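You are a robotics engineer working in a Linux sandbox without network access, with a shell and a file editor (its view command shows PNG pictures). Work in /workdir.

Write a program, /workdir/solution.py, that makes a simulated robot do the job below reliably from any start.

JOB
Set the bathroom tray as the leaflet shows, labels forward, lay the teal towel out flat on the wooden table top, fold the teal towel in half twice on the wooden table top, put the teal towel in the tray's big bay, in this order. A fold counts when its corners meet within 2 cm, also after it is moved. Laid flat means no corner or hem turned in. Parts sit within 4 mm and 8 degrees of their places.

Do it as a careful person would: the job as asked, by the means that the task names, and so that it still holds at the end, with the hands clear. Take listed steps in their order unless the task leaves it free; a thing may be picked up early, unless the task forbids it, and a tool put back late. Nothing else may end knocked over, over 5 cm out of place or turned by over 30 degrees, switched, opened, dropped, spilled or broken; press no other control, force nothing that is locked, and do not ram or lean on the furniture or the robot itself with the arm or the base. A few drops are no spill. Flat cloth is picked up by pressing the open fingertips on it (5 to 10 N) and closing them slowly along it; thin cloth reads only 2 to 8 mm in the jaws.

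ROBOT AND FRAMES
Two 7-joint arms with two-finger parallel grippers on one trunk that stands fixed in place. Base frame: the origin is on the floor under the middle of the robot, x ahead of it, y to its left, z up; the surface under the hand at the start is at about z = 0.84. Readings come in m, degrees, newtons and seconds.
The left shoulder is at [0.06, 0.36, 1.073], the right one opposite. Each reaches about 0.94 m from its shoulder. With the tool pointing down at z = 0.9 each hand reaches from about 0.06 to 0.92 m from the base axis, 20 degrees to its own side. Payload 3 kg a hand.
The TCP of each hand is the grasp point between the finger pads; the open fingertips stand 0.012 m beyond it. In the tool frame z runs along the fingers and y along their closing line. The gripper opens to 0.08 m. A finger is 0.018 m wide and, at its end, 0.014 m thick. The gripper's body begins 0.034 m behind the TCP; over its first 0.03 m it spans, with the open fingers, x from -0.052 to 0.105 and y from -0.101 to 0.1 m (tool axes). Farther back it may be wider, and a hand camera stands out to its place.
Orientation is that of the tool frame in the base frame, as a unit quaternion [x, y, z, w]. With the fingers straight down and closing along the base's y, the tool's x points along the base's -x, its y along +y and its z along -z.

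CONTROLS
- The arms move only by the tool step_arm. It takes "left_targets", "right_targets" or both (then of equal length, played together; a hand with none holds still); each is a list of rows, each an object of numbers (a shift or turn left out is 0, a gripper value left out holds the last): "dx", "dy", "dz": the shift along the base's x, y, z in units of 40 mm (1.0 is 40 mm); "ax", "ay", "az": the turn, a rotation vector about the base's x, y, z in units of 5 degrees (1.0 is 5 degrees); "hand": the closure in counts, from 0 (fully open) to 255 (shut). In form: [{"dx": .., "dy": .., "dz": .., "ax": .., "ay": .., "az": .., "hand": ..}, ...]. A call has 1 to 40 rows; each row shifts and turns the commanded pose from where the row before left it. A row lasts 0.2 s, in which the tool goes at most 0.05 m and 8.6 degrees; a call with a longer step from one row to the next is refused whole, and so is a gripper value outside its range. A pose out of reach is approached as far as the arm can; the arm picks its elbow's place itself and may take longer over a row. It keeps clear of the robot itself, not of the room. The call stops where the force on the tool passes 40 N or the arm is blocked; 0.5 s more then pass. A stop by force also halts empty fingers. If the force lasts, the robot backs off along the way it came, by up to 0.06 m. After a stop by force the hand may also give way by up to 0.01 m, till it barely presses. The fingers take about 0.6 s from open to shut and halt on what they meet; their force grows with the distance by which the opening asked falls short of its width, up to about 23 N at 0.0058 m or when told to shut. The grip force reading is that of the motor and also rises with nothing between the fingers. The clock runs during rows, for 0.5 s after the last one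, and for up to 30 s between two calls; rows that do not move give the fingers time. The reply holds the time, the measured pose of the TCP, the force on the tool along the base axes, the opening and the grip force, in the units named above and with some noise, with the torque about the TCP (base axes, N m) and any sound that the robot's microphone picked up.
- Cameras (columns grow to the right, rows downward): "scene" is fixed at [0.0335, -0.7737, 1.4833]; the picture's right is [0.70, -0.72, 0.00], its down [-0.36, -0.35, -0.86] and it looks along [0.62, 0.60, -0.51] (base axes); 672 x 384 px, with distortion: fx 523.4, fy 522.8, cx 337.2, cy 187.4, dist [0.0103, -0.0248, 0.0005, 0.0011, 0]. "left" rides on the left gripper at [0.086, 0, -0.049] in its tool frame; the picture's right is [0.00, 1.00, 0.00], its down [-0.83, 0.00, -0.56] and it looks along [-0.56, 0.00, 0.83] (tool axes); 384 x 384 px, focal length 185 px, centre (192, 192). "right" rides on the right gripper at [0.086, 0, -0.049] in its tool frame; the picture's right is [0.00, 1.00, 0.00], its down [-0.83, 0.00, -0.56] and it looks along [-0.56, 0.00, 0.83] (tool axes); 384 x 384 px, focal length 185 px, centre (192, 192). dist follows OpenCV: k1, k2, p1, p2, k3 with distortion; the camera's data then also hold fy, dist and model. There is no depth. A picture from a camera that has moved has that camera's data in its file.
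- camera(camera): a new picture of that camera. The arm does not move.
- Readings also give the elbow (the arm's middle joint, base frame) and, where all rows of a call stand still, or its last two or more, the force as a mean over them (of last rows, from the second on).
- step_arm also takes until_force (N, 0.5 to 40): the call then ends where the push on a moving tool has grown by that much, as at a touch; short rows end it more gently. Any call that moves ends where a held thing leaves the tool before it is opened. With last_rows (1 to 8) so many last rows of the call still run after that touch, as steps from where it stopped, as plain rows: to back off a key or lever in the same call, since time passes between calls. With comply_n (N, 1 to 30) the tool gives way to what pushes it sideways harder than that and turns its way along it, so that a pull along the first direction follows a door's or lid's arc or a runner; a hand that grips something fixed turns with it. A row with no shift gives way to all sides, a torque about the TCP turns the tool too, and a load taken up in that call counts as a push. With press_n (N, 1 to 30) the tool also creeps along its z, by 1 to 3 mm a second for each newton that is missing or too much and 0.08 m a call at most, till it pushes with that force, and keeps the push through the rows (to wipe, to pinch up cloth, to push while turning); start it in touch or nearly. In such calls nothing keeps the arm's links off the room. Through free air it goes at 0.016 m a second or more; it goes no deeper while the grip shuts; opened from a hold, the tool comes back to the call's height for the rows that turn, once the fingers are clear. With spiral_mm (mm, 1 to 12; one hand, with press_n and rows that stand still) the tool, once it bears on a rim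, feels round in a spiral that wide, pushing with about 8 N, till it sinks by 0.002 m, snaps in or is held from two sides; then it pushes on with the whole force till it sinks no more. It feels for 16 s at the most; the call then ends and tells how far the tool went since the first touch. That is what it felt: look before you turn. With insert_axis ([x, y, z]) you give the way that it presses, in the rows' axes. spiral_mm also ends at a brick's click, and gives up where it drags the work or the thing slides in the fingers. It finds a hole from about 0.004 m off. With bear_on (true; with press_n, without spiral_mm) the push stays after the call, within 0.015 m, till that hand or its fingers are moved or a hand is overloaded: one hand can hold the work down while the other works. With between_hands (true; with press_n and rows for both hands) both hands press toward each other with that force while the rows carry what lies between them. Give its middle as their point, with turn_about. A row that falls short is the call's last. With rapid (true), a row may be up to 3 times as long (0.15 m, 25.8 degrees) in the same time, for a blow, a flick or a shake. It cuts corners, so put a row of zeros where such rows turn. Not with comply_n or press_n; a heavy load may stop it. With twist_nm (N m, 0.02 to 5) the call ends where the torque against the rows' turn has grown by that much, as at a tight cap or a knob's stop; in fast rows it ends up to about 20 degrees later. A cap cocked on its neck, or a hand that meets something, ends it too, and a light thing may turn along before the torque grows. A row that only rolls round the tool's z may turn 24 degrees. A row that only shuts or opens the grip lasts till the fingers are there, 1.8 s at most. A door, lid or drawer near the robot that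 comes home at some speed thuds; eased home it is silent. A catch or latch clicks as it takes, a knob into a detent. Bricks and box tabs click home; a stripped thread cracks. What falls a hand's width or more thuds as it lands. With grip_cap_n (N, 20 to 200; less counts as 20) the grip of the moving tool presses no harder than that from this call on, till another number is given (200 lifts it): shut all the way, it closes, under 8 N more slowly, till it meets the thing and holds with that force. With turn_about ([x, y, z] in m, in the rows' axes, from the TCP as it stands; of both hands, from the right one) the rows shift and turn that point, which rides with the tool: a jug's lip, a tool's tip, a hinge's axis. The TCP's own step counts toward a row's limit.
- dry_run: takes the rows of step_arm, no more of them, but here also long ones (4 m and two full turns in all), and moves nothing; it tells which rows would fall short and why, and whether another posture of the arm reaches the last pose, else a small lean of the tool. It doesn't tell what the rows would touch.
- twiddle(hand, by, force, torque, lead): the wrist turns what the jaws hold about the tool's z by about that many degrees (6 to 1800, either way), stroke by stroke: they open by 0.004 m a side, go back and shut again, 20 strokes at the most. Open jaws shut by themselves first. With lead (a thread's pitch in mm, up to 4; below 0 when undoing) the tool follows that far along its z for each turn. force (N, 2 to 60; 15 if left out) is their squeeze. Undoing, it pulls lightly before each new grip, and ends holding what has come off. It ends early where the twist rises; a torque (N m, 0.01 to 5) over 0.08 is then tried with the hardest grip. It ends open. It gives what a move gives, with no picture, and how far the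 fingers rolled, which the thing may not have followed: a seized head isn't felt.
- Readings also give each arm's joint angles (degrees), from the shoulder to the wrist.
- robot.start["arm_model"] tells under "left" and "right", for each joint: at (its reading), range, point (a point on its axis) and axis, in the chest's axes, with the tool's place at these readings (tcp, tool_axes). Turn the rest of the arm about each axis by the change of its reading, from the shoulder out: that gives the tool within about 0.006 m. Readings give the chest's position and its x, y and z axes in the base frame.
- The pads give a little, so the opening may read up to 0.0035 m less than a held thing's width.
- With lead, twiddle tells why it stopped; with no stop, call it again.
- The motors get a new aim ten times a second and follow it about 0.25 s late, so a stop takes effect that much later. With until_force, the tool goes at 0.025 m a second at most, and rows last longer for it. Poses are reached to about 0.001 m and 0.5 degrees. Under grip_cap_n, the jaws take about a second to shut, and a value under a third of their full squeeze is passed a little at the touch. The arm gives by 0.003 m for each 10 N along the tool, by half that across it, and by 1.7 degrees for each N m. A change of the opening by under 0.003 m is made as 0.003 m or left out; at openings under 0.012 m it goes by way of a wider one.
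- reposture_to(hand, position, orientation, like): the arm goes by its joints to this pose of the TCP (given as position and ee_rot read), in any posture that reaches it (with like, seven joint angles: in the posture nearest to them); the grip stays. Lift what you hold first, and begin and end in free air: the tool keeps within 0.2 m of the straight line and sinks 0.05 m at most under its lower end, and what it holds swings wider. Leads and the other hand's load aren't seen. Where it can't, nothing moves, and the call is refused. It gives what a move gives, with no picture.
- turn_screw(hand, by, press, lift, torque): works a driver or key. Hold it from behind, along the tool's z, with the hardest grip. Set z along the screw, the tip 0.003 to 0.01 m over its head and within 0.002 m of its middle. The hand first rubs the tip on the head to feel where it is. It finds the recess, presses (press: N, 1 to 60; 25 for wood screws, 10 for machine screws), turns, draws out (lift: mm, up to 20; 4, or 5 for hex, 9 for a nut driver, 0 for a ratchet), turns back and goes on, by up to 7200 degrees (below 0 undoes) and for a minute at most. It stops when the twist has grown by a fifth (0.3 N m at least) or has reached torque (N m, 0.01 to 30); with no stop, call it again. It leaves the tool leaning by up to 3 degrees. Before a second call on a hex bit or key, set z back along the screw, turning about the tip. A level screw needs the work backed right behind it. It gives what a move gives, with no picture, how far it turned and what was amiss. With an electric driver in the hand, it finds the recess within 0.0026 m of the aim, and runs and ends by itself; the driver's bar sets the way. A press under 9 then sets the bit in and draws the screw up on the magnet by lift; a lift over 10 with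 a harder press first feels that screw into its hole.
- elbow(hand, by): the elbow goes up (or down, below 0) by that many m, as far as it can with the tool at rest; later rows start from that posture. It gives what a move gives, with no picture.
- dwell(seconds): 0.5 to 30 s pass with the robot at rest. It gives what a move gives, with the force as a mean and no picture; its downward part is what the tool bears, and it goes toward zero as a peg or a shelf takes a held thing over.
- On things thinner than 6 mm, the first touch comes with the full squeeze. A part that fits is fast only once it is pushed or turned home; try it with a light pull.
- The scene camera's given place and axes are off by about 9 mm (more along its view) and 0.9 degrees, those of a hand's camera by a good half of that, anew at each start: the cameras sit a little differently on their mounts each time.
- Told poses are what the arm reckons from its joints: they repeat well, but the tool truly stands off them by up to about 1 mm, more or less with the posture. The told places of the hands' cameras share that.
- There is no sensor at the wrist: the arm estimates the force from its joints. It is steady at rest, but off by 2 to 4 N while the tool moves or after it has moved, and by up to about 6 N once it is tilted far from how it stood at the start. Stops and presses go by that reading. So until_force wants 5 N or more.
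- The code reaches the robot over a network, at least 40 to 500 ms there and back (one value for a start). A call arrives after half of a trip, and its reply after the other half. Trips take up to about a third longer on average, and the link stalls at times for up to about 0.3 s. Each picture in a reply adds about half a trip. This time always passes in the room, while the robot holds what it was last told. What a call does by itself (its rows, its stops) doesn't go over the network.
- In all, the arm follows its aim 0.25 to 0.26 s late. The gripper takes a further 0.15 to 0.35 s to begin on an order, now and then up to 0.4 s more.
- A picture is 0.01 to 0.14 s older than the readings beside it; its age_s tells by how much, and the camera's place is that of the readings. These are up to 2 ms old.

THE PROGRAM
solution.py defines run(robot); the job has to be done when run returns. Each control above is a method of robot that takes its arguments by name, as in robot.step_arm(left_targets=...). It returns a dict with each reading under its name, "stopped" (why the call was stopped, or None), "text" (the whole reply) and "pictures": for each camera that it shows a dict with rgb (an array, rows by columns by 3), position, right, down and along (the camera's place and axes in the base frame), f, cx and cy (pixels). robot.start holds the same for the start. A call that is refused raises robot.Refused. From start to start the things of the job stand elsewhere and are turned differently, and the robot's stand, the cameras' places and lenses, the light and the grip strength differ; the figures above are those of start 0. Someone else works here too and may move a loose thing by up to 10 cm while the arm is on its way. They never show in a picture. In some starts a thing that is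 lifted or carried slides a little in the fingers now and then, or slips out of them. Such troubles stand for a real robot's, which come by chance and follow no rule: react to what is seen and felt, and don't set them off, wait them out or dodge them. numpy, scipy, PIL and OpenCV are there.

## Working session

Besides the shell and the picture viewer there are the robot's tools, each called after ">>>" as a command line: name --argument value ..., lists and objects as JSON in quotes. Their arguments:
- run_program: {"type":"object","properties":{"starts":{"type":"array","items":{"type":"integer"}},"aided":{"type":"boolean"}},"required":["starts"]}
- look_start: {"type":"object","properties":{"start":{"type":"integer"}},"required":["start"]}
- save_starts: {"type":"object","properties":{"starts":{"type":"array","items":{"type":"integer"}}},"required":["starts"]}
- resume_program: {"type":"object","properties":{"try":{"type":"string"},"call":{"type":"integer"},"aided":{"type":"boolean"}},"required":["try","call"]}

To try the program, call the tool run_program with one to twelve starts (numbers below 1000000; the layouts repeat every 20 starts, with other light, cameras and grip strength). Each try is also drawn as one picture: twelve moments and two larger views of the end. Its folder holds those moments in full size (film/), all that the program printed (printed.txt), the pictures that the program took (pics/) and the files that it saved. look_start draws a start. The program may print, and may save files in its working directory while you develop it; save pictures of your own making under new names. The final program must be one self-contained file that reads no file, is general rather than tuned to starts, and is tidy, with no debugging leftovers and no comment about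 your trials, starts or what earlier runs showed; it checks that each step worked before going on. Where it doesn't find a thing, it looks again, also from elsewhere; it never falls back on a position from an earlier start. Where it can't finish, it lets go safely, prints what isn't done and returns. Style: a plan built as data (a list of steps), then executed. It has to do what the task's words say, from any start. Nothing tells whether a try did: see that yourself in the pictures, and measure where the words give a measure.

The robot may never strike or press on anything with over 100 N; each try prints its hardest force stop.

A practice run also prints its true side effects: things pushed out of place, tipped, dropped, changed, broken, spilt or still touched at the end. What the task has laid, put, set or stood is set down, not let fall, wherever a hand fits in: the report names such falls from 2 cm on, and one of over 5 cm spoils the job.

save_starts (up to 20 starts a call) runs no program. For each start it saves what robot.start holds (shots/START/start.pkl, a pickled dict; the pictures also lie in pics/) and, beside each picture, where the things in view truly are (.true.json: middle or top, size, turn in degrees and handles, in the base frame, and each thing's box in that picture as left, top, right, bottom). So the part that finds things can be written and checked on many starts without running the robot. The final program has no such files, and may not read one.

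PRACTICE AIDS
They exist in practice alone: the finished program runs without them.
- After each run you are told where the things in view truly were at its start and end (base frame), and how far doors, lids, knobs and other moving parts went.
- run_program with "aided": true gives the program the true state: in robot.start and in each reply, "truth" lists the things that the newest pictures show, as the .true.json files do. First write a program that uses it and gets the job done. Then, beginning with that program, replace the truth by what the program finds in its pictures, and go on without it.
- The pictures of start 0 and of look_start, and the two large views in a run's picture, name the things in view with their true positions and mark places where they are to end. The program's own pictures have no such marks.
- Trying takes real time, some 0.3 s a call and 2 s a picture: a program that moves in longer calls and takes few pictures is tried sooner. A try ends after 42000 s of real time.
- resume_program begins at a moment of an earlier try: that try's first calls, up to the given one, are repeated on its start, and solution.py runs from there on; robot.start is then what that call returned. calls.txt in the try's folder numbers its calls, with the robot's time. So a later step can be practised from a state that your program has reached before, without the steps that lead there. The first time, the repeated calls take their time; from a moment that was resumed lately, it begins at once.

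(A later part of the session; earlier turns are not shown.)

```bash
cd /workdir; cat dev/dbg.py dev/dbgt.py dev/lg.sh dev/tl.sh dev/mocktray.py; grep -n "def " dev/see.py dev/find.py dev/room.py
```

```text
# ---- debugging only
import time, os, pickle, traceback
_log=open('log.txt','a'); _t0=time.time(); START=int(os.getcwd().split('start')[-1].split('_')[0])
def log(*a):
    _log.write(' '.join(str(np.round(x,4).tolist()) if isinstance(x,np.ndarray) else ('%.4g'%x if isinstance(x,float) else str(x)) for x in a)+'\n'); _log.flush()
STD=('position','ee_rot','ft_force','moment','width','gripper_force','joint angles','elbow','joints allow','chest','time','mean force','stops so far')
_call=Arms.call; TR={}; NP=[0]
def _dcall(s,control,**k):
    r=_call(s,control,**k)
    for t in r.get('truth') or []: TR[t['name']]=t
    if control!='camera':
        n=[l[:210] for l in r['text'].split('\n') if l and not any(x in l.split(':')[0] for x in STD)]
        n=[l for l in n if 'changed by as much as was asked' not in l]
        if n: log('   NOTE',n,'w',r['left_width'],r['right_width'])
        for h in HANDS:
            q=r[h+'_joint angles']
            if h+'_targets' in k and (q[6]>116 or q[6]<-206): log('   JOINTS',h,q)
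    return r
Arms.call=_dcall
def mm(c): return '('+' '.join('%d'%round(1000*x) for x in c)+')'
def towel(a,tag):
    t=TR['teal towel']
    log(tag,'t%.0f/%.0f'%(a.now['time'],time.time()-_t0),'w',a.width('left'),a.width('right'),' '.join(mm(c) for c in t['own_corners']),t['lies_open'],t['top_z'])
    return np.array(t['own_corners'])
def snap(a,tag,cam='scene'):
    p=a.call('camera',camera=cam)['pictures'][cam]; NP[0]+=1
    cv2.imwrite('s%02d_%s.png'%(NP[0],tag),p['rgb'][:,:,::-1]); return p
def guarded(f):
    def run(robot):
        for t in robot.start.get('truth') or []: TR[t['name']]=t
        a=Arms(robot)
        try: f(a)
        except Setback as e: log('SETBACK',e,[f.name+':%d'%f.lineno for f in traceback.extract_tb(e.__traceback__)][2:],a.pose('left'),a.pose('right')); snap(a,'fail')
        except Exception:
            log(traceback.format_exc())
            if 'm_start' in os.getcwd(): raise
    return run
NM=dict(zip(PARTS,['shampoo refill','shower gel refill','body lotion refill','tooth mug','lemon soap','china soap dish','mug cover']))
_look=Eyes.look
def _dlook(s,hand):
    a=s.arms; p=a.call('camera',camera=hand)['pictures'][hand]; NP[0]+=1
    pickle.dump(dict(p,hand=hand,tcp=np.array(a.now[hand+'_position']),axes=a.axes(hand),width=a.width(hand),truth=dict(TR),mount=s.mounts.get(hand,np.zeros(6)),caller=traceback.extract_stack()[-2].name),open('p%03d.pkl'%NP[0],'wb'))
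    return View(p,a.now[hand+'_position'],a.axes(hand),a.width(hand),s.mounts.get(hand,np.zeros(6)))
Eyes.look=_dlook
def tplace(part):
    t=TR.get(NM[part])
    if t is None: return np.full(4,np.nan)
    return np.r_[t['centre'][:2],t['centre'][2]-part.height/2,t['yaw']-90*(part.kind=='bottle')]
def terr(part,p):
    e=p-tplace(part)
    if np.isnan(e[0]): return ''
    return mm(e[:3])+(' %.0f'%wrap(e[3],360 if part.kind=='bottle' else 180) if part.kind in('bottle','bar') else '')+(' TILT%s'%TR[NM[part]]['tilt'] if TR[NM[part]].get('tilt') else '')
def wrapm(cls,name,after=None,before=None):
    f=getattr(cls,name)
    def g(s,*a,**k):
        if before: before(s,*a,**k)
        r=f(s,*a,**k)
        if after: after(s,r,*a,**k)
        return r
    setattr(cls,name,g)
wrapm(TraySetter,'locate',lambda s,r,views,part,*a: log(' p%d loc'%NP[0],part.name,terr(part,s.places[part])+' q%.2f/%.2f'%max(s.fits)[4:] if r else 'NOT FOUND'))
wrapm(TraySetter,'view_tray',lambda s,r,h: log('tray',h,s.tray,s.eyes.mounts[h]))
wrapm(TraySetter,'approach',lambda s,t,w: log('t%.0f'%s.arms.now['time'],'TRANSFER',t.hand,t.part.name,'cost %.1f'%t.cost,'yaw %.0f->%.0f lean %.0f'%(t.take.pose[3],t.put.pose[3],np.linalg.norm(t.take.pose[4:])),'to',mm(local(t.goal[:3],s.tray)[0])))
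wrapm(TraySetter,'take',lambda s,r,t: log('  took w',s.arms.width(t.hand),np.round((s.arms.pose(t.hand)-t.take.pose)*[1e3,1e3,1e3,1,1,1],1)))
0 and wrapm(TraySetter,'follow_tray',lambda s,r,v: log('  follow',np.round((s.tray-s._t)*[1e3,1e3,1e3,1],1)),lambda s,v: setattr(s,'_t',s.tray))
TraySetter.fitted=lambda s,part,place,seen: seen or log('   unseen')
def _inh(s,t,v): log('  p%d inhand'%NP[0],terr(t.part,np.r_[v.tcp-[0,0,t.part.grip],t.goal[3]]),'w',s.arms.width(t.hand))
TraySetter.inhand=_inh
def _landed(s,put,hand): log('  landed',np.round((put-s._put)[:2]*1e3,1),np.round((s.arms.pose(hand)-put)[2]*1e3,1))
TraySetter.landed=_landed
wrapm(TraySetter,'carry',lambda s,r,t: setattr(s,'_put',r))
wrapm(Arms,'straighten',lambda s,r,h: s._j!=s.now[h+'_joint angles'] and log('  straighten',h,s._j,s.now[h+'_joint angles']),lambda s,h: setattr(s,'_j',s.now[h+'_joint angles']))
#!/bin/bash
# lg.sh run [width] : logs without tray lines
for d in /workdir/runs/0$1_*; do echo "== ${d##*/}"; grep -vE "JOINTS|^tray |straighten" $d/log.txt | sed -E "s/ 84[23]\)/)/g; s/front .*//; s/; the commanded pose is now the measured one//" | cut -c1-${2:-230}; done
#!/bin/bash
# tl.sh run start [from] [count]: towel part of a log
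sed -n '/^CHECK/,$p' /workdir/runs/0$1_start$2/log.txt | grep -vE "JOINTS|^tray |straighten| loc " | sed -E "s/ 84[23]\)/)/g; s/front .*//; s/; the commanded pose is now the measured one//; s/ \(the readings are from after the stop\)//; s/out of reach, approached as far as the arm can//" | cut -c1-${W:-170} | tail -n +${3:-1} | head -${4:-50}
if MOCK:
    def _sv(s):
        s.tray=s.first_tray=np.r_[TR['teal towel']['centre'][0]-.006,TR['teal towel']['centre'][1]+.397,TABLE,0]; s.places={p:s.seat(p) for p in PARTS}; s.eyes.mounts['right']=np.zeros(6); s.use('left')
    TraySetter.survey=_sv
dev/see.py:3:def disc(radius, corners=32):
dev/see.py:8:def slab(length, width, rounding=0.002):
dev/see.py:14:def solid(*levels):
dev/see.py:19:def placed(points, place):
dev/see.py:24:def ramp(values, low, high):
dev/see.py:49:    def __init__(self, picture, tcp, tool, opening, mount):
dev/see.py:68:    def colour(self, *names):
dev/see.py:73:    def set_mount(self, mount):
dev/see.py:77:    def pixels(self, points):
dev/see.py:81:    def points(self, pixels, z):
dev/see.py:87:    def mask(self, *solids):
dev/see.py:94:    def hand_mask(self, opening):
dev/see.py:101:    def sample(self, image, pixels):
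dev/see.py:107:    def outline(self, solids, spacing=3.0):
dev/see.py:131:    def edges(self, image, points, normals, reach):
dev/find.py:27:    def outline(self):
dev/find.py:31:    def height(self):
dev/find.py:35:    def top(self):
dev/find.py:40:    def held(self):
dev/find.py:45:    def opening(self):
dev/find.py:48:    def solids(self, place, lowest=0.0):
dev/find.py:54:    def marks(self, view, place, hidden):
dev/find.py:56:        def ring(outline, z):
dev/find.py:59:        def only(mark, keep):
dev/find.py:73:    def colour_in(self, view):
dev/find.py:96:def local(points, place):
dev/find.py:101:def depth_inside(outline, xy):
dev/find.py:109:    def __init__(self, low, high, cell):
dev/find.py:113:    def of(self, view, image, z):
dev/find.py:116:    def place(self, index):
dev/find.py:119:    def mask(self, outline):
dev/find.py:125:def spot_tray(view):
dev/find.py:138:def pad_marks(view):
dev/find.py:147:def fit_tray(views, tray, mount=None, reaches=(20, 12, 6, 4, 3, 2)):
dev/find.py:159:    def adopt(x):
dev/find.py:164:    def errors(x):
dev/find.py:190:def spot_part(views, part, chart, base, hidden):
dev/find.py:202:    def layer(which, share):
dev/find.py:206:    def mean_over(image, mask):
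dev/find.py:226:def likeness(views, part, place, hidden):
dev/find.py:243:    def __init__(self, views, part, place, hidden, lowest=0.0):
dev/find.py:248:    def scores(self, moved):
dev/find.py:264:def grid(*ticks):
dev/find.py:268:def fit_part(views, part, place, hidden, window=0.012):
dev/find.py:283:def fit_held(view, part, place, facing):
dev/find.py:290:    def moved(points, options):
dev/find.py:304:def label_band(view, part, place, hidden):
dev/find.py:318:def label_heading(views, part, place, hidden):
dev/room.py:3:def shell(x, y, up, spacing):
dev/room.py:21:def hand_points(*openings):
dev/room.py:28:def block(place, size, rounding=0.0):
dev/room.py:33:def clearance(points, blocks):
dev/room.py:48:def pose_clearance(p, points, blocks):
dev/room.py:52:def reachable(hand, p):
dev/room.py:59:def leg_is_free(hand, a, b, points, blocks, margin):
dev/room.py:65:def bends(start, goal, load, blocks, stops):
dev/room.py:81:def route(hand, start, goal, points, blocks, load=None, stops=None):
```

```bash
cd /workdir; cat dev/find.py dev/room.py
```

```text
TRAY_OUTLINE = slab(0.28, 0.30, 0.008)
BAY_OUTLINE = slab(0.264, 0.192) + [0.0, -0.046]
TRAY_FLOOR, STRIP_TOP, TRAY_RIM = 0.006, 0.0275, 0.030
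STRIP_Y = 0.0985
HOLES = ((0.110, 0.017), (0.068, 0.017), (0.026, 0.017), (-0.028, 0.028))
CAP, LABEL_BAND, LABEL_HALF_ARC = disc(0.011), (0.0303, 0.0677), 68
BOTTLE_TINTS = {"orange": (0.6, -1.0), "green": (-1.2, -0.4), "pink": (1.8, 0.8)}
RIM_WEIGHT = {"orange": 0.5, "green": 0.7, "pink": 0.7, "blue": 0.5, "yellow": 1.5, "white": 0.5}
PAD_SIDE, PAD_TIP = 0.0091, 0.0092


@dataclass(frozen=True, eq=False)
class Part:
    """A part of the set. A bottle's turn is the way that its label faces."""
    name: str
    kind: str
    colour: str
    size: tuple  # length, width and height
    face: float  # the height at which its top edge shows
    grip: float  # the height of the TCP over its foot when it is held
    seat: tuple  # its place in the tray's frame, as the leaflet shows it
    sink: float  # how deep it goes into its seat

    @property
    def outline(self):
        return disc(self.size[0] / 2) if self.kind != "bar" else slab(*self.size[:2], 0.007)

    @property
    def height(self):
        return self.size[2]

    @property
    def top(self):
        """The height of the middle of its upper side."""
        return 0.0105 if self is DISH else self.height

    @property
    def held(self):
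        """Its width between the fingers."""
        return 0.022 if self.kind == "bottle" else self.size[1]

    @property
    def opening(self):
        return self.held + (0.018 if self.height > 0.05 else 0.014)

    def solids(self, place, lowest=0.0):
        levels = [((self.outline, lowest), (self.outline, self.height))]
        if self.kind == "bottle":
            levels = [((self.outline, lowest), (self.outline, 0.071), (CAP, 0.077)), ((CAP, 0.077), (CAP, self.face))]
        return [placed(solid(*level), place) for level in levels]

    def marks(self, view, place, hidden):
        """Points on those of the part's edges that show well in this view, and their normals in the picture."""
        def ring(outline, z):
            return view.outline([placed(solid((outline, z)), place)], 2.5)

        def only(mark, keep):
            return mark[0][keep], mark[1][keep]

        tops = {"bottle": CAP, "cup": disc(0.0232), "bar": slab(self.size[0] - 0.0012, self.size[1] - 0.001, 0.007)}
        marks = [ring(tops.get(self.kind, self.outline), self.face)]
        if self.kind in ("bottle", "cup"):
            wall = view.outline(self.solids(place), 2.5)
            marks.append(only(wall, (wall[0][:, 2] > place[2] + 0.025) & (wall[0][:, 2] < place[2] + 0.094)))
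        for z in LABEL_BAND if self.kind == "bottle" else ():
            arc = ring(self.outline, z)
            marks.append(only(arc, (arc[0] - place[:3])[:, :2] @ unit((view.origin - place[:3])[:2]) > 0.006))
        points, normals = (np.vstack(both) for both in zip(*marks))
        return only((points, normals), view.sample(hidden, view.pixels(points)[None])[0] < 0.5)

    def colour_in(self, view):
        """How surely each pixel shows this part, with its label or its inside."""
        own = view.colour(self.colour)
        if self.kind == "bottle":
            return np.maximum(own, view.colour("label"))
        if self.kind == "cup":
            blobs = cv2.morphologyEx(np.uint8(own > 0.4), cv2.MORPH_CLOSE, np.ones((5, 5)))
            for blob in cv2.findContours(blobs, cv2.RETR_EXTERNAL, cv2.CHAIN_APPROX_SIMPLE)[0]:
                cv2.fillConvexPoly(blobs, cv2.convexHull(blob), 1)
            return np.maximum(own, cv2.erode(blobs, np.ones((3, 3))))
        return own


ORANGE, GREEN, PINK = (
    Part(f"{colour} bottle", "bottle", colour, (0.032, 0.032, 0.096), 0.095, 0.092, (x, STRIP_Y, TRAY_FLOOR, 180.0), 0.0215)
    for colour, (x, _) in zip(("orange", "green", "pink"), HOLES))
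DISH = Part("soap dish", "bar", "white", (0.072, 0.046, 0.020), 0.020, 0.0212, (-0.1038, STRIP_Y, 0.0225, 90.0), 0.005)
SOAP = Part("soap", "bar", "yellow", (0.052, 0.030, 0.020), 0.0178, 0.0232, (-0.1038, STRIP_Y, 0.033, 90.0), 0.0095)
MUG = Part("mug", "cup", "blue", (0.054, 0.054, 0.082), 0.082, 0.076, (HOLES[3][0], STRIP_Y, TRAY_FLOOR, 0.0), 0.0215)
COVER = Part("mug cover", "lid", "white", (0.060, 0.060, 0.016), 0.016, 0.016, (HOLES[3][0], STRIP_Y, 0.076, 0.0), 0.012)
PARTS = (ORANGE, GREEN, PINK, MUG, SOAP, DISH, COVER)


def local(points, place):
    """The points in the frame of a thing that stands at this place."""
    return placed(np.atleast_2d(points) - place[:3], (0.0, 0.0, 0.0, -place[3]))


def depth_inside(outline, xy):
    """How far the point lies inside the outline; negative outside."""
    return cv2.pointPolygonTest(np.float32(outline * 1000), (xy[0] * 1000.0, xy[1] * 1000.0), True) / 1000


class Chart:
    """A grid over a level patch of the room, for looking at pictures as from straight above."""

    def __init__(self, low, high, cell):
        self.low, self.cell = np.array(low, float), cell
        self.xy = np.stack(np.meshgrid(*(np.arange(a, b, cell) for a, b in zip(low, high)), indexing="ij"), -1)

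    def of(self, view, image, z):
        return view.sample(image, view.pixels(np.dstack([self.xy, np.full(self.xy.shape[:2], z)])))

    def place(self, index):
        return self.low + np.asarray(index) * self.cell

    def mask(self, outline):
        covered = np.zeros(self.xy.shape[:2], np.uint8)
        cv2.fillPoly(covered, [np.round((outline - self.low)[:, ::-1] / self.cell * 16).astype(np.int32)], 1, shift=4)
        return covered > 0


def spot_tray(view):
    """The tray's rough place, or None: a brown frame of its size with dark holes along one side."""
    chart, stencil = Chart((0.1, -0.6), (1.0, 0.6), 0.003), Chart((-0.225, -0.225), (0.226, 0.226), 0.003)
    brown = np.nan_to_num(chart.of(view, view.colour("brown"), TABLE + STRIP_TOP), nan=0.4)
    scores = []
    for turn in range(-44, 45, 4):
        inner, frame, outer = (stencil.mask(turned(slab(0.28 + k, 0.30 + k), turn)) for k in (-0.04, 0.0, 0.03))
        template = (frame & ~inner) / (frame & ~inner).sum() - (outer & ~frame) / (outer & ~frame).sum()
        match = cv2.filter2D(brown, -1, template.astype(np.float32), borderType=cv2.BORDER_CONSTANT)
        scores.append((match.max(), *chart.place(np.unravel_index(match.argmax(), match.shape)), TABLE, turn))
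    return np.array(max(scores)[1:]) if max(scores)[0] > 0.45 else None


def pad_marks(view):
    """Points on the outer edges and tips of the dark finger pads, and their normals in the picture."""
    half, spread = view.opening / 2, np.linspace(0.0, 1.0, 6)
    side = np.c_[np.full(6, 0.009), np.full(6, half + PAD_SIDE), 0.007 - 0.010 * spread]
    tip = np.c_[np.full(6, 0.009), half + 0.002 + 0.005 * spread, np.full(6, PAD_TIP)]
    points = np.vstack([side, side * [1, -1, 1], tip, tip * [1, -1, 1]])
    return view.tcp + points @ view.tool.T, np.repeat([[1.0, 0.0], [-1.0, 0.0], [0.0, -1.0], [0.0, -1.0]], 6, 0)


def fit_tray(views, tray, mount=None, reaches=(20, 12, 6, 4, 3, 2)):
    """Fits the tray's place to its edges, and the camera's mount too if a guess of it is given.

    Returns the place, the mount and the share of the holes' rims that was met."""
    rims = [solid((disc(radius) + [x, STRIP_Y], STRIP_TOP)) for x, radius in HOLES]
    frame = solid((TRAY_OUTLINE, 0.001), (TRAY_OUTLINE, TRAY_RIM - 0.002))
    x = np.r_[tray[0], tray[1], tray[3], 0.0, 0.0, [] if mount is None else mount]
    scale = np.r_[0.001, 0.001, 0.3, 1.0, 1.0, [0.001] * 3, [0.003] * 3][:len(x)]
    darks = [-np.log(view.rgb[..., 1] + 15.0) for view in views]
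    images = [(np.where(view.free & (view.colour("white", "blue", "pink", "green") < 0.3), dark, np.nan), view.colour("brown"))
              for view, dark in zip(views, darks)]

    def adopt(x):
        for view in views if mount is not None else ():
            view.set_mount(x[5:])
        return np.array([x[0], x[1], TABLE, x[2]])

    def errors(x):
        place = adopt(x)
        gaps = [np.sum((view.pixels(points if kind == "pad" else placed(points, place)) - found) * normals, 1)
                + {"rim": x[3], "frame": x[4], "pad": x[3]}[kind] for view, kind, points, normals, found, _ in marks]
        return np.concatenate([gap * mark[5] for gap, mark in zip(gaps, marks)] + [x[3:] / scale[3:] / 5])

    for reach in reaches:
        place, marks, in_sight = adopt(x), [], 0
        for view, dark, (rim_image, frame_image) in zip(views, darks, images):
            shapes = [("frame", frame_image, min(1.0, reach / 14) ** 2, view.outline([placed(frame, place)], 5.0))]
            if reach <= 6:
                shapes += [("rim", rim_image, 1.0, view.outline([placed(rim, place)], 2.0)) for rim in rims]
            if reach <= 4 and mount is not None:
                shapes.append(("pad", np.maximum(dark, -4.3), 1.0, pad_marks(view)))
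            for kind, image, weight, (points, normals) in shapes:
                found, fall, seen = view.edges(image, points, normals, 2 * reach if kind == "pad" else reach)
                clear = fall > 0.12
                in_sight += seen.sum() * (kind == "rim")
                marks.append((view, kind, (points if kind == "pad" else local(points, place))[clear], normals[clear],
                              found[clear], math.sqrt(weight) * np.minimum(fall[clear] / 0.4, 1.0)))
        x = optimize.least_squares(errors, x, loss="cauchy", f_scale=reach / 6, x_scale=scale, max_nfev=15).x
    on_rim = np.concatenate([np.full(len(mark[2]), mark[1] == "rim") for mark in marks])
    met = np.sum(np.abs(errors(x)[:len(on_rim)][on_rim]) < 0.5)
    return adopt(x), x[5:], met / max(in_sight, 60)


def spot_part(views, part, chart, base, hidden):
    """The likeliest few rough places of the part on the chart.

    For each view, hidden marks the pixels that other things take up."""
    size = np.abs(part.outline).max() + 0.02
    size -= size % chart.cell
    stencil = Chart((-size, -size), (size + 1e-4, size + 1e-4), chart.cell)
    top = CAP if part.kind == "bottle" else part.outline
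    levels = [(top, 1.0), (part.outline, 0.75), (part.outline, 0.4)] if part.height > 0.05 else [(top, 1.0)]
    images = [[np.where(mask, np.nan, image) for image in (view.colour(part.colour), part.colour_in(view))]
              for view, mask in zip(views, hidden)]

    def layer(which, share):
        seen = np.array([chart.of(view, image[which], base + share * part.height) for view, image in zip(views, images)])
        return (np.nansum(seen, 0) + 0.003) / (np.isfinite(seen).sum(0) + 0.01)

    def mean_over(image, mask):
        return cv2.filter2D(np.float32(image), -1, np.float32(mask / mask.sum()))

    layers = [layer(int(part.kind == "cup" or share < 0.7), share) for _, share in levels]
    turns, matches = range(0, 180, 10) if part.kind == "bar" else [0], []
    for turn in turns:
        match = np.mean([mean_over(image, stencil.mask(turned(outline, turn)))
                         for image, (outline, _) in zip(layers, levels)], 0)
        if len(levels) == 1:
            inside = stencil.mask(turned(top, turn))
            match -= mean_over(layers[0], ndimage.binary_dilation(inside, iterations=round(0.008 / chart.cell)) & ~inside)
        matches.append(match)
    best, places = np.max(matches, 0), []
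    while len(places) < 4 and best.max() > 0.3:
        index = np.unravel_index(best.argmax(), best.shape)
        places.append(np.r_[chart.place(index), base, turns[np.argmax([match[index] for match in matches])]])
        best[np.linalg.norm(chart.xy - places[-1][:2], axis=2) < 0.018] = 0.0
    return places


def likeness(views, part, place, hidden):
    """How well the part's silhouette at this place sets its colour off from what is around it, from 0 to 1."""
    sums = np.zeros((3, 2))
    for view, mask in zip(views, hidden):
        whole, inside = (view.mask(*part.solids(place, lowest)) for lowest in (0.0, 0.3 * part.height))
        around = ndimage.binary_dilation(whole, iterations=6) & ~ndimage.binary_dilation(whole, iterations=1)
        own, cap = view.colour(part.colour), view.mask(part.solids(place)[-1])
        for k, (zone, image) in enumerate(((inside, part.colour_in(view)), (cap, own), (around, own))):
            values = image[zone & view.free & ~mask]
            sums[k] += values.sum(), len(values)
    inside, cap, around = sums[:, 0] / (sums[:, 1] + (30, 10, 10))
    return (min(inside, 1.5 * cap) if part.kind == "bottle" else inside) - around


class Template:
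    """The edges by which a part at about this place is known in these views: sharp ones, and the rim of its colour."""

    def __init__(self, views, part, place, hidden, lowest=0.0):
        self.sharp = [(view, *part.marks(view, place, mask)) for view, mask in zip(views, hidden)]
        self.rims = [(view, *view.outline(part.solids(place, lowest), 2.5), np.where(mask, np.nan, part.colour_in(view)))
                     for view, mask in zip(views, hidden)]

    def scores(self, moved):
        """How sharp the edges are, and how well the colour's rim is met, for each of the ways in which the points are moved."""
        sharp, rim = [], []
        for view, points, normals in self.sharp:
            if len(points):
                pixels = view.pixels(moved(points))
                slope = sum(view.sample(view.slopes[k], pixels) * normals[:, k, None] for k in (0, 1))
                sharp.append(np.nan_to_num(np.sqrt(np.linalg.norm(slope, axis=2) + 0.05), nan=0.4))
        for view, points, normals, colour in self.rims:
            pixels = view.pixels(moved(points))
            rim.append(np.nan_to_num(view.sample(colour, pixels - 1.5 * normals) - view.sample(colour, pixels + 1.5 * normals), nan=0.2))
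        rim = np.hstack(rim)
        sharp = np.hstack([np.zeros((len(rim), 5)), *sharp])
        return sharp.mean(1), rim.mean(1)


def grid(*ticks):
    return np.stack(np.meshgrid(*ticks, indexing="ij"), -1).reshape(-1, len(ticks))


def fit_part(views, part, place, hidden, window=0.012):
    """Shifts and turns the part to where its edges best meet those of the pictures; also tells how sharp they are."""
    place = place.copy()
    for step, count in ((0.001, round(window / 0.001)), (0.0005, 3), (0.0002, 3)):
        ticks = np.arange(-count, count + 1) * step
        shifts, template = grid(ticks, ticks, [0.0]), Template(views, part, place, hidden, 0.25 * part.height)
        options = []
        for turn in np.arange(-3, 4) * step * 2000 if part.kind == "bar" else [0.0]:
            sharp, rim = template.scores(lambda points: placed(points - place[:3], (*place[:3], turn)) + shifts[:, None])
            score = sharp + RIM_WEIGHT[part.colour] * rim - 2e-4 * np.linalg.norm(shifts, axis=1) - 1e-7 * abs(turn)
            options.append((score.max(), sharp[score.argmax()], *shifts[score.argmax()], turn))
        place += max(options)[2:]
    return place, max(options)[1]


def fit_held(view, part, place, facing):
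    """How far the foot of a held part hangs from this place, after it may have slid down and swung in the fingers."""
    template = Template([view], part, place, [np.zeros_like(view.free)])
    pivot, across = place[2] + part.grip, left_of(facing)
    spread = np.array([0.02, 0.01, 0.002] if part.height > 0.05 else [0.0, 0.0, 0.003])
    best, slides = np.zeros(4), np.arange(-0.002, 0.0161, 0.001)

    def moved(points, options):
        share = (pivot - points[:, 2]) / part.grip
        along, aside, shift, slide = options.T[..., None]
        level = (along * share + shift)[..., None] * facing + (aside * share)[..., None] * across
        return points + np.dstack([level, np.broadcast_to(-slide, level.shape[:2])])

    for scale, counts_ in ((1.0, (5, 3, 1)), (0.2, (3, 3, 2))):
        ticks = [np.unique(np.linspace(-1, 1, 2 * count + 1) * scale * size) for count, size in zip(counts_, spread)]
        options = best + grid(*ticks, slides if scale == 1.0 else np.arange(-2, 3) * 0.0005)
        sharp, rim = template.scores(lambda points: moved(points, options))
        best = options[np.argmax(sharp + RIM_WEIGHT[part.colour] * rim - np.abs(options) @ [4.0, 4.0, 15.0, 4.0])]
    return moved(place[None, :3], best[None])[0, 0] - place[:3]


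def label_band(view, part, place, hidden):
    """For each degree round the bottle: how squarely the camera sees it, how much it looks like paper, and its tint."""
    outward = disc(1.0, 360)
    wall = np.array([np.c_[place[:2] + 0.016 * outward, np.full(360, place[2] + z)]
                     for z in np.linspace(LABEL_BAND[0] + 0.004, LABEL_BAND[1] - 0.005, 12)])
    sight = view.origin - wall[6]
    layers = np.dstack([view.colour("label") - view.colour(part.colour), view.tones[..., :2] @ BOTTLE_TINTS[part.colour]])
    band = view.sample(np.where(hidden[..., None], np.nan, layers), view.pixels(wall))
    seen = np.isfinite(band).all(2)
    paper, tint = (np.where(seen[..., None], band, 0.0).sum(0) / np.maximum(seen.sum(0), 1)[:, None]).T
    facing = np.sum(sight[:, :2] * outward, 1) / np.linalg.norm(sight, axis=1)
    return np.maximum(facing - 0.2, 0.0) / np.linalg.norm(sight, axis=1) * (seen.sum(0) >= 8), paper, tint


def label_heading(views, part, place, hidden):
    """The way that the bottle's label faces, and whether an upright edge of it was seen squarely."""
    angles = np.arange(360.0)
    bands = [label_band(view, part, fit_part([view], part, place, [mask], 0.003)[0], mask) for view, mask in zip(views, hidden)]
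    votes = sum(weight * (paper - 0.15) for weight, paper, _ in bands)
    match = np.sign(LABEL_HALF_ARC - np.abs(wrap(angles[:, None] - angles))) @ votes
    rough = heading(disc(1.0, 360)[match >= match.max() - 0.02 * np.abs(votes).sum()].sum(0))
    edges = {-1: [], 1: []}
    for (weight, _, tint), side in itertools.product(bands, edges):
        step = side * sum(np.roll(tint, -k) - np.roll(tint, k) for k in range(1, 11)) / 10
        weight = np.minimum(np.roll(weight, 10), np.roll(weight, -10))
        offset = wrap(angles - rough - side * LABEL_HALF_ARC)
        best = np.argmax(ndimage.gaussian_filter1d(step * (weight > 0.05), 2.0, mode="wrap") * (np.abs(offset) <= 25))
        if step[best] > 0.2 and weight[best] > 0.3 and abs(offset[best]) < 25:
            edges[side].append((offset[best], weight[best] ** 2))
    offsets = [np.average([o for o, _ in seen], weights=[w for _, w in seen]) for seen in edges.values() if seen]
    return (rough + np.mean(offsets), True) if offsets else (rough, False)


def shell(x, y, up, spacing):
    """Points on the faces of a box, in the tool frame; up counts from the TCP toward the wrist."""
    ticks = [np.linspace(a, b, math.ceil((b - a) / spacing) + 1) for a, b in (x, y, up)]
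    grid = np.stack(np.meshgrid(*ticks, indexing="ij"), -1)
    face = np.ones(grid.shape[:3], bool)
    face[1:-1, 1:-1, 1:-1] = False
    return grid[face] * [1, 1, -1]


HAND_BODY = np.vstack([
    shell((-0.021, 0.021), (-0.103, 0.103), (0.034, 0.055), 0.016),
    shell((-0.027, 0.027), (-0.103, 0.103), (0.065, 0.085), 0.016),
    shell((-0.033, 0.033), (-0.103, 0.103), (0.10, 0.18), 0.018),
    shell((-0.052, -0.03), (-0.02, 0.02), (0.038, 0.056), 0.014),
    shell((0.03, 0.11), (-0.018, 0.018), (0.045, 0.09), 0.016),
    solid(*((disc(0.039 if up < 0.12 else 0.046, 16), -up) for up in np.arange(0.07, 0.21, 0.015)))])


def hand_points(*openings):
    """Points on the hand with its fingers at these openings, in the tool frame."""
    finger = np.vstack([shell((-0.009, 0.009), (0.0, 0.014), (-FINGERTIP, 0.008), 0.007),
                        shell((-0.011, 0.011), (0.006, 0.026), (0.018, 0.034), 0.011)])
    return np.vstack([HAND_BODY] + [(finger + [0.0, opening / 2, 0.0]) * [1, side, 1] for opening in openings for side in (1, -1)])


def block(place, size, rounding=0.0):
    """An upright prism with rounded corners that stands at this place."""
    return np.array([place[0], place[1], place[2] + size[2] / 2, *towards(place[3]), *np.divide(size, 2), rounding])


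def clearance(points, blocks):
    """The least distance of the points from the blocks, up to 0.02 m."""
    least, low, high = 0.02, points.min(0), points.max(0)
    for x, y, z, cos, sin, half_x, half_y, half_z, rounding in blocks:
        span = np.array([abs(cos) * half_x + abs(sin) * half_y, abs(sin) * half_x + abs(cos) * half_y, half_z]) + least
        if np.any(low > (x, y, z) + span) or np.any(high < (x, y, z) - span):
            continue
        dx, dy, dz = (points - (x, y, z)).T
        over_x = np.maximum(np.abs(cos * dx + sin * dy) - half_x + rounding, 0.0)
        over_y = np.maximum(np.abs(cos * dy - sin * dx) - half_y + rounding, 0.0)
        beside = np.maximum(np.hypot(over_x, over_y) - rounding, 0.0)
        least = min(least, np.hypot(beside, np.maximum(np.abs(dz) - half_z, 0.0)).min())
    return least


def pose_clearance(p, points, blocks):
    return clearance(p[:3] + points @ tool_axes(p).T, blocks)


def reachable(hand, p):
    if wrist_distance(hand, p) > WRIST_REACH + 0.003:
        return False
    bend, turn = wrist_angles(hand, p)
    return bend >= 12.0 and -200.0 <= turn <= 116.0


def leg_is_free(hand, a, b, points, blocks, margin):
    stops = math.ceil(np.linalg.norm((b - a)[:3]) / 0.015 + np.linalg.norm((b - a)[3:]) / 9.0)
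    return all(wrist_distance(hand, p) <= WRIST_REACH + 0.008 and pose_clearance(p, points, blocks) >= margin
               for p in np.linspace(a, b, stops + 1)[1:])


def bends(start, goal, load, blocks, stops):
    """The stops on the shortest level way on which the load, given by points about its place, keeps clear."""
    nodes = np.vstack([start, stops, goal])
    lengths = np.zeros((len(nodes), len(nodes)))
    for (i, a), (j, b) in itertools.combinations(enumerate(nodes), 2):
        length = np.linalg.norm(b - a)
        line = np.c_[np.linspace(a, b, math.ceil(length / 0.01) + 1), np.zeros(math.ceil(length / 0.01) + 1)]
        room = clearance((line[:, None] + load).reshape(-1, 3), blocks)
        lengths[i, j] = (room >= 0.0045) * (length + 0.02 + 10.0 * max(0.012 - room, 0.0))
    before = csgraph.dijkstra(lengths, directed=False, indices=0, return_predecessors=True)[1]
    way, node = [], before[-1]
    while node > 0:
        way, node = [nodes[node]] + way, before[node]
    return way


def route(hand, start, goal, points, blocks, load=None, stops=None):
    """The poses of the lowest free way from start to goal, or None. A load is carried round things by way of the stops."""
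    margin = 0.009 if load is None else 0.004
    ends = [min(margin, pose_clearance(p, points, blocks) - 0.001) for p in (start, goal)]
    for level in np.arange(min(start[2], goal[2]), max(start[2], goal[2], 1.12) + 0.02, 0.02):
        first, last = (shifted(p, dz=max(level - p[2], 0.0)) for p in (start, goal))
        ways = [[]]
        if load is not None:
            ways = [bends(first[:2], last[:2], load + [0.0, 0.0, level], blocks, stops)]
            ways += sorted(stops[:, None], key=lambda way: np.linalg.norm(way - [start[:2], goal[:2]], axis=1).sum())[:10]
        for way in ways:
            middle = [np.r_[xy, level, between[3:]] for xy, between in zip(way, np.linspace(first, last, len(way) + 2)[1:])]
            path = [start, first, *middle, last, goal]
            margins = [ends[0], *[max(min(ends), 0.003)] * (len(middle) + 1), ends[1]]
            if all(leg_is_free(hand, a, b, points, blocks, least) for a, b, least in zip(path, path[1:], margins)):
                return [b for a, b in zip(path, path[1:]) if np.any(a != b)] or [goal]
    return None


# Place and size in the tray's frame: its walls and its strip.
TRAY_BLOCKS = (((-0.136, 0.0, 0.0), (0.008, 0.30, TRAY_RIM)), ((0.136, 0.0, 0.0), (0.008, 0.30, TRAY_RIM)),
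               ((0.0, -0.146, 0.0), (0.28, 0.008, TRAY_RIM)), ((0.0, 0.101, 0.0), (0.28, 0.098, TRAY_RIM)))
# What the hands keep out of beside the tray: the scale's pan, its body, the tub and the laundry in it.
KEEP_OUT = (((0.264, 0.269, 0.206), (0.324, 0.334, 0.02), 0.0), ((0.264, 0.269, 0.19), (0.29, 0.30, 0.02), 0.0),
            ((0.261, 0.27, 0.0), (0.24, 0.21, 0.16), 0.01),
            ((-0.046, 0.301, 0.0), (0.27, 0.22, 0.098), 0.01), ((-0.04, 0.31, 0.0), (0.2, 0.16, 0.14), 0.05))
```

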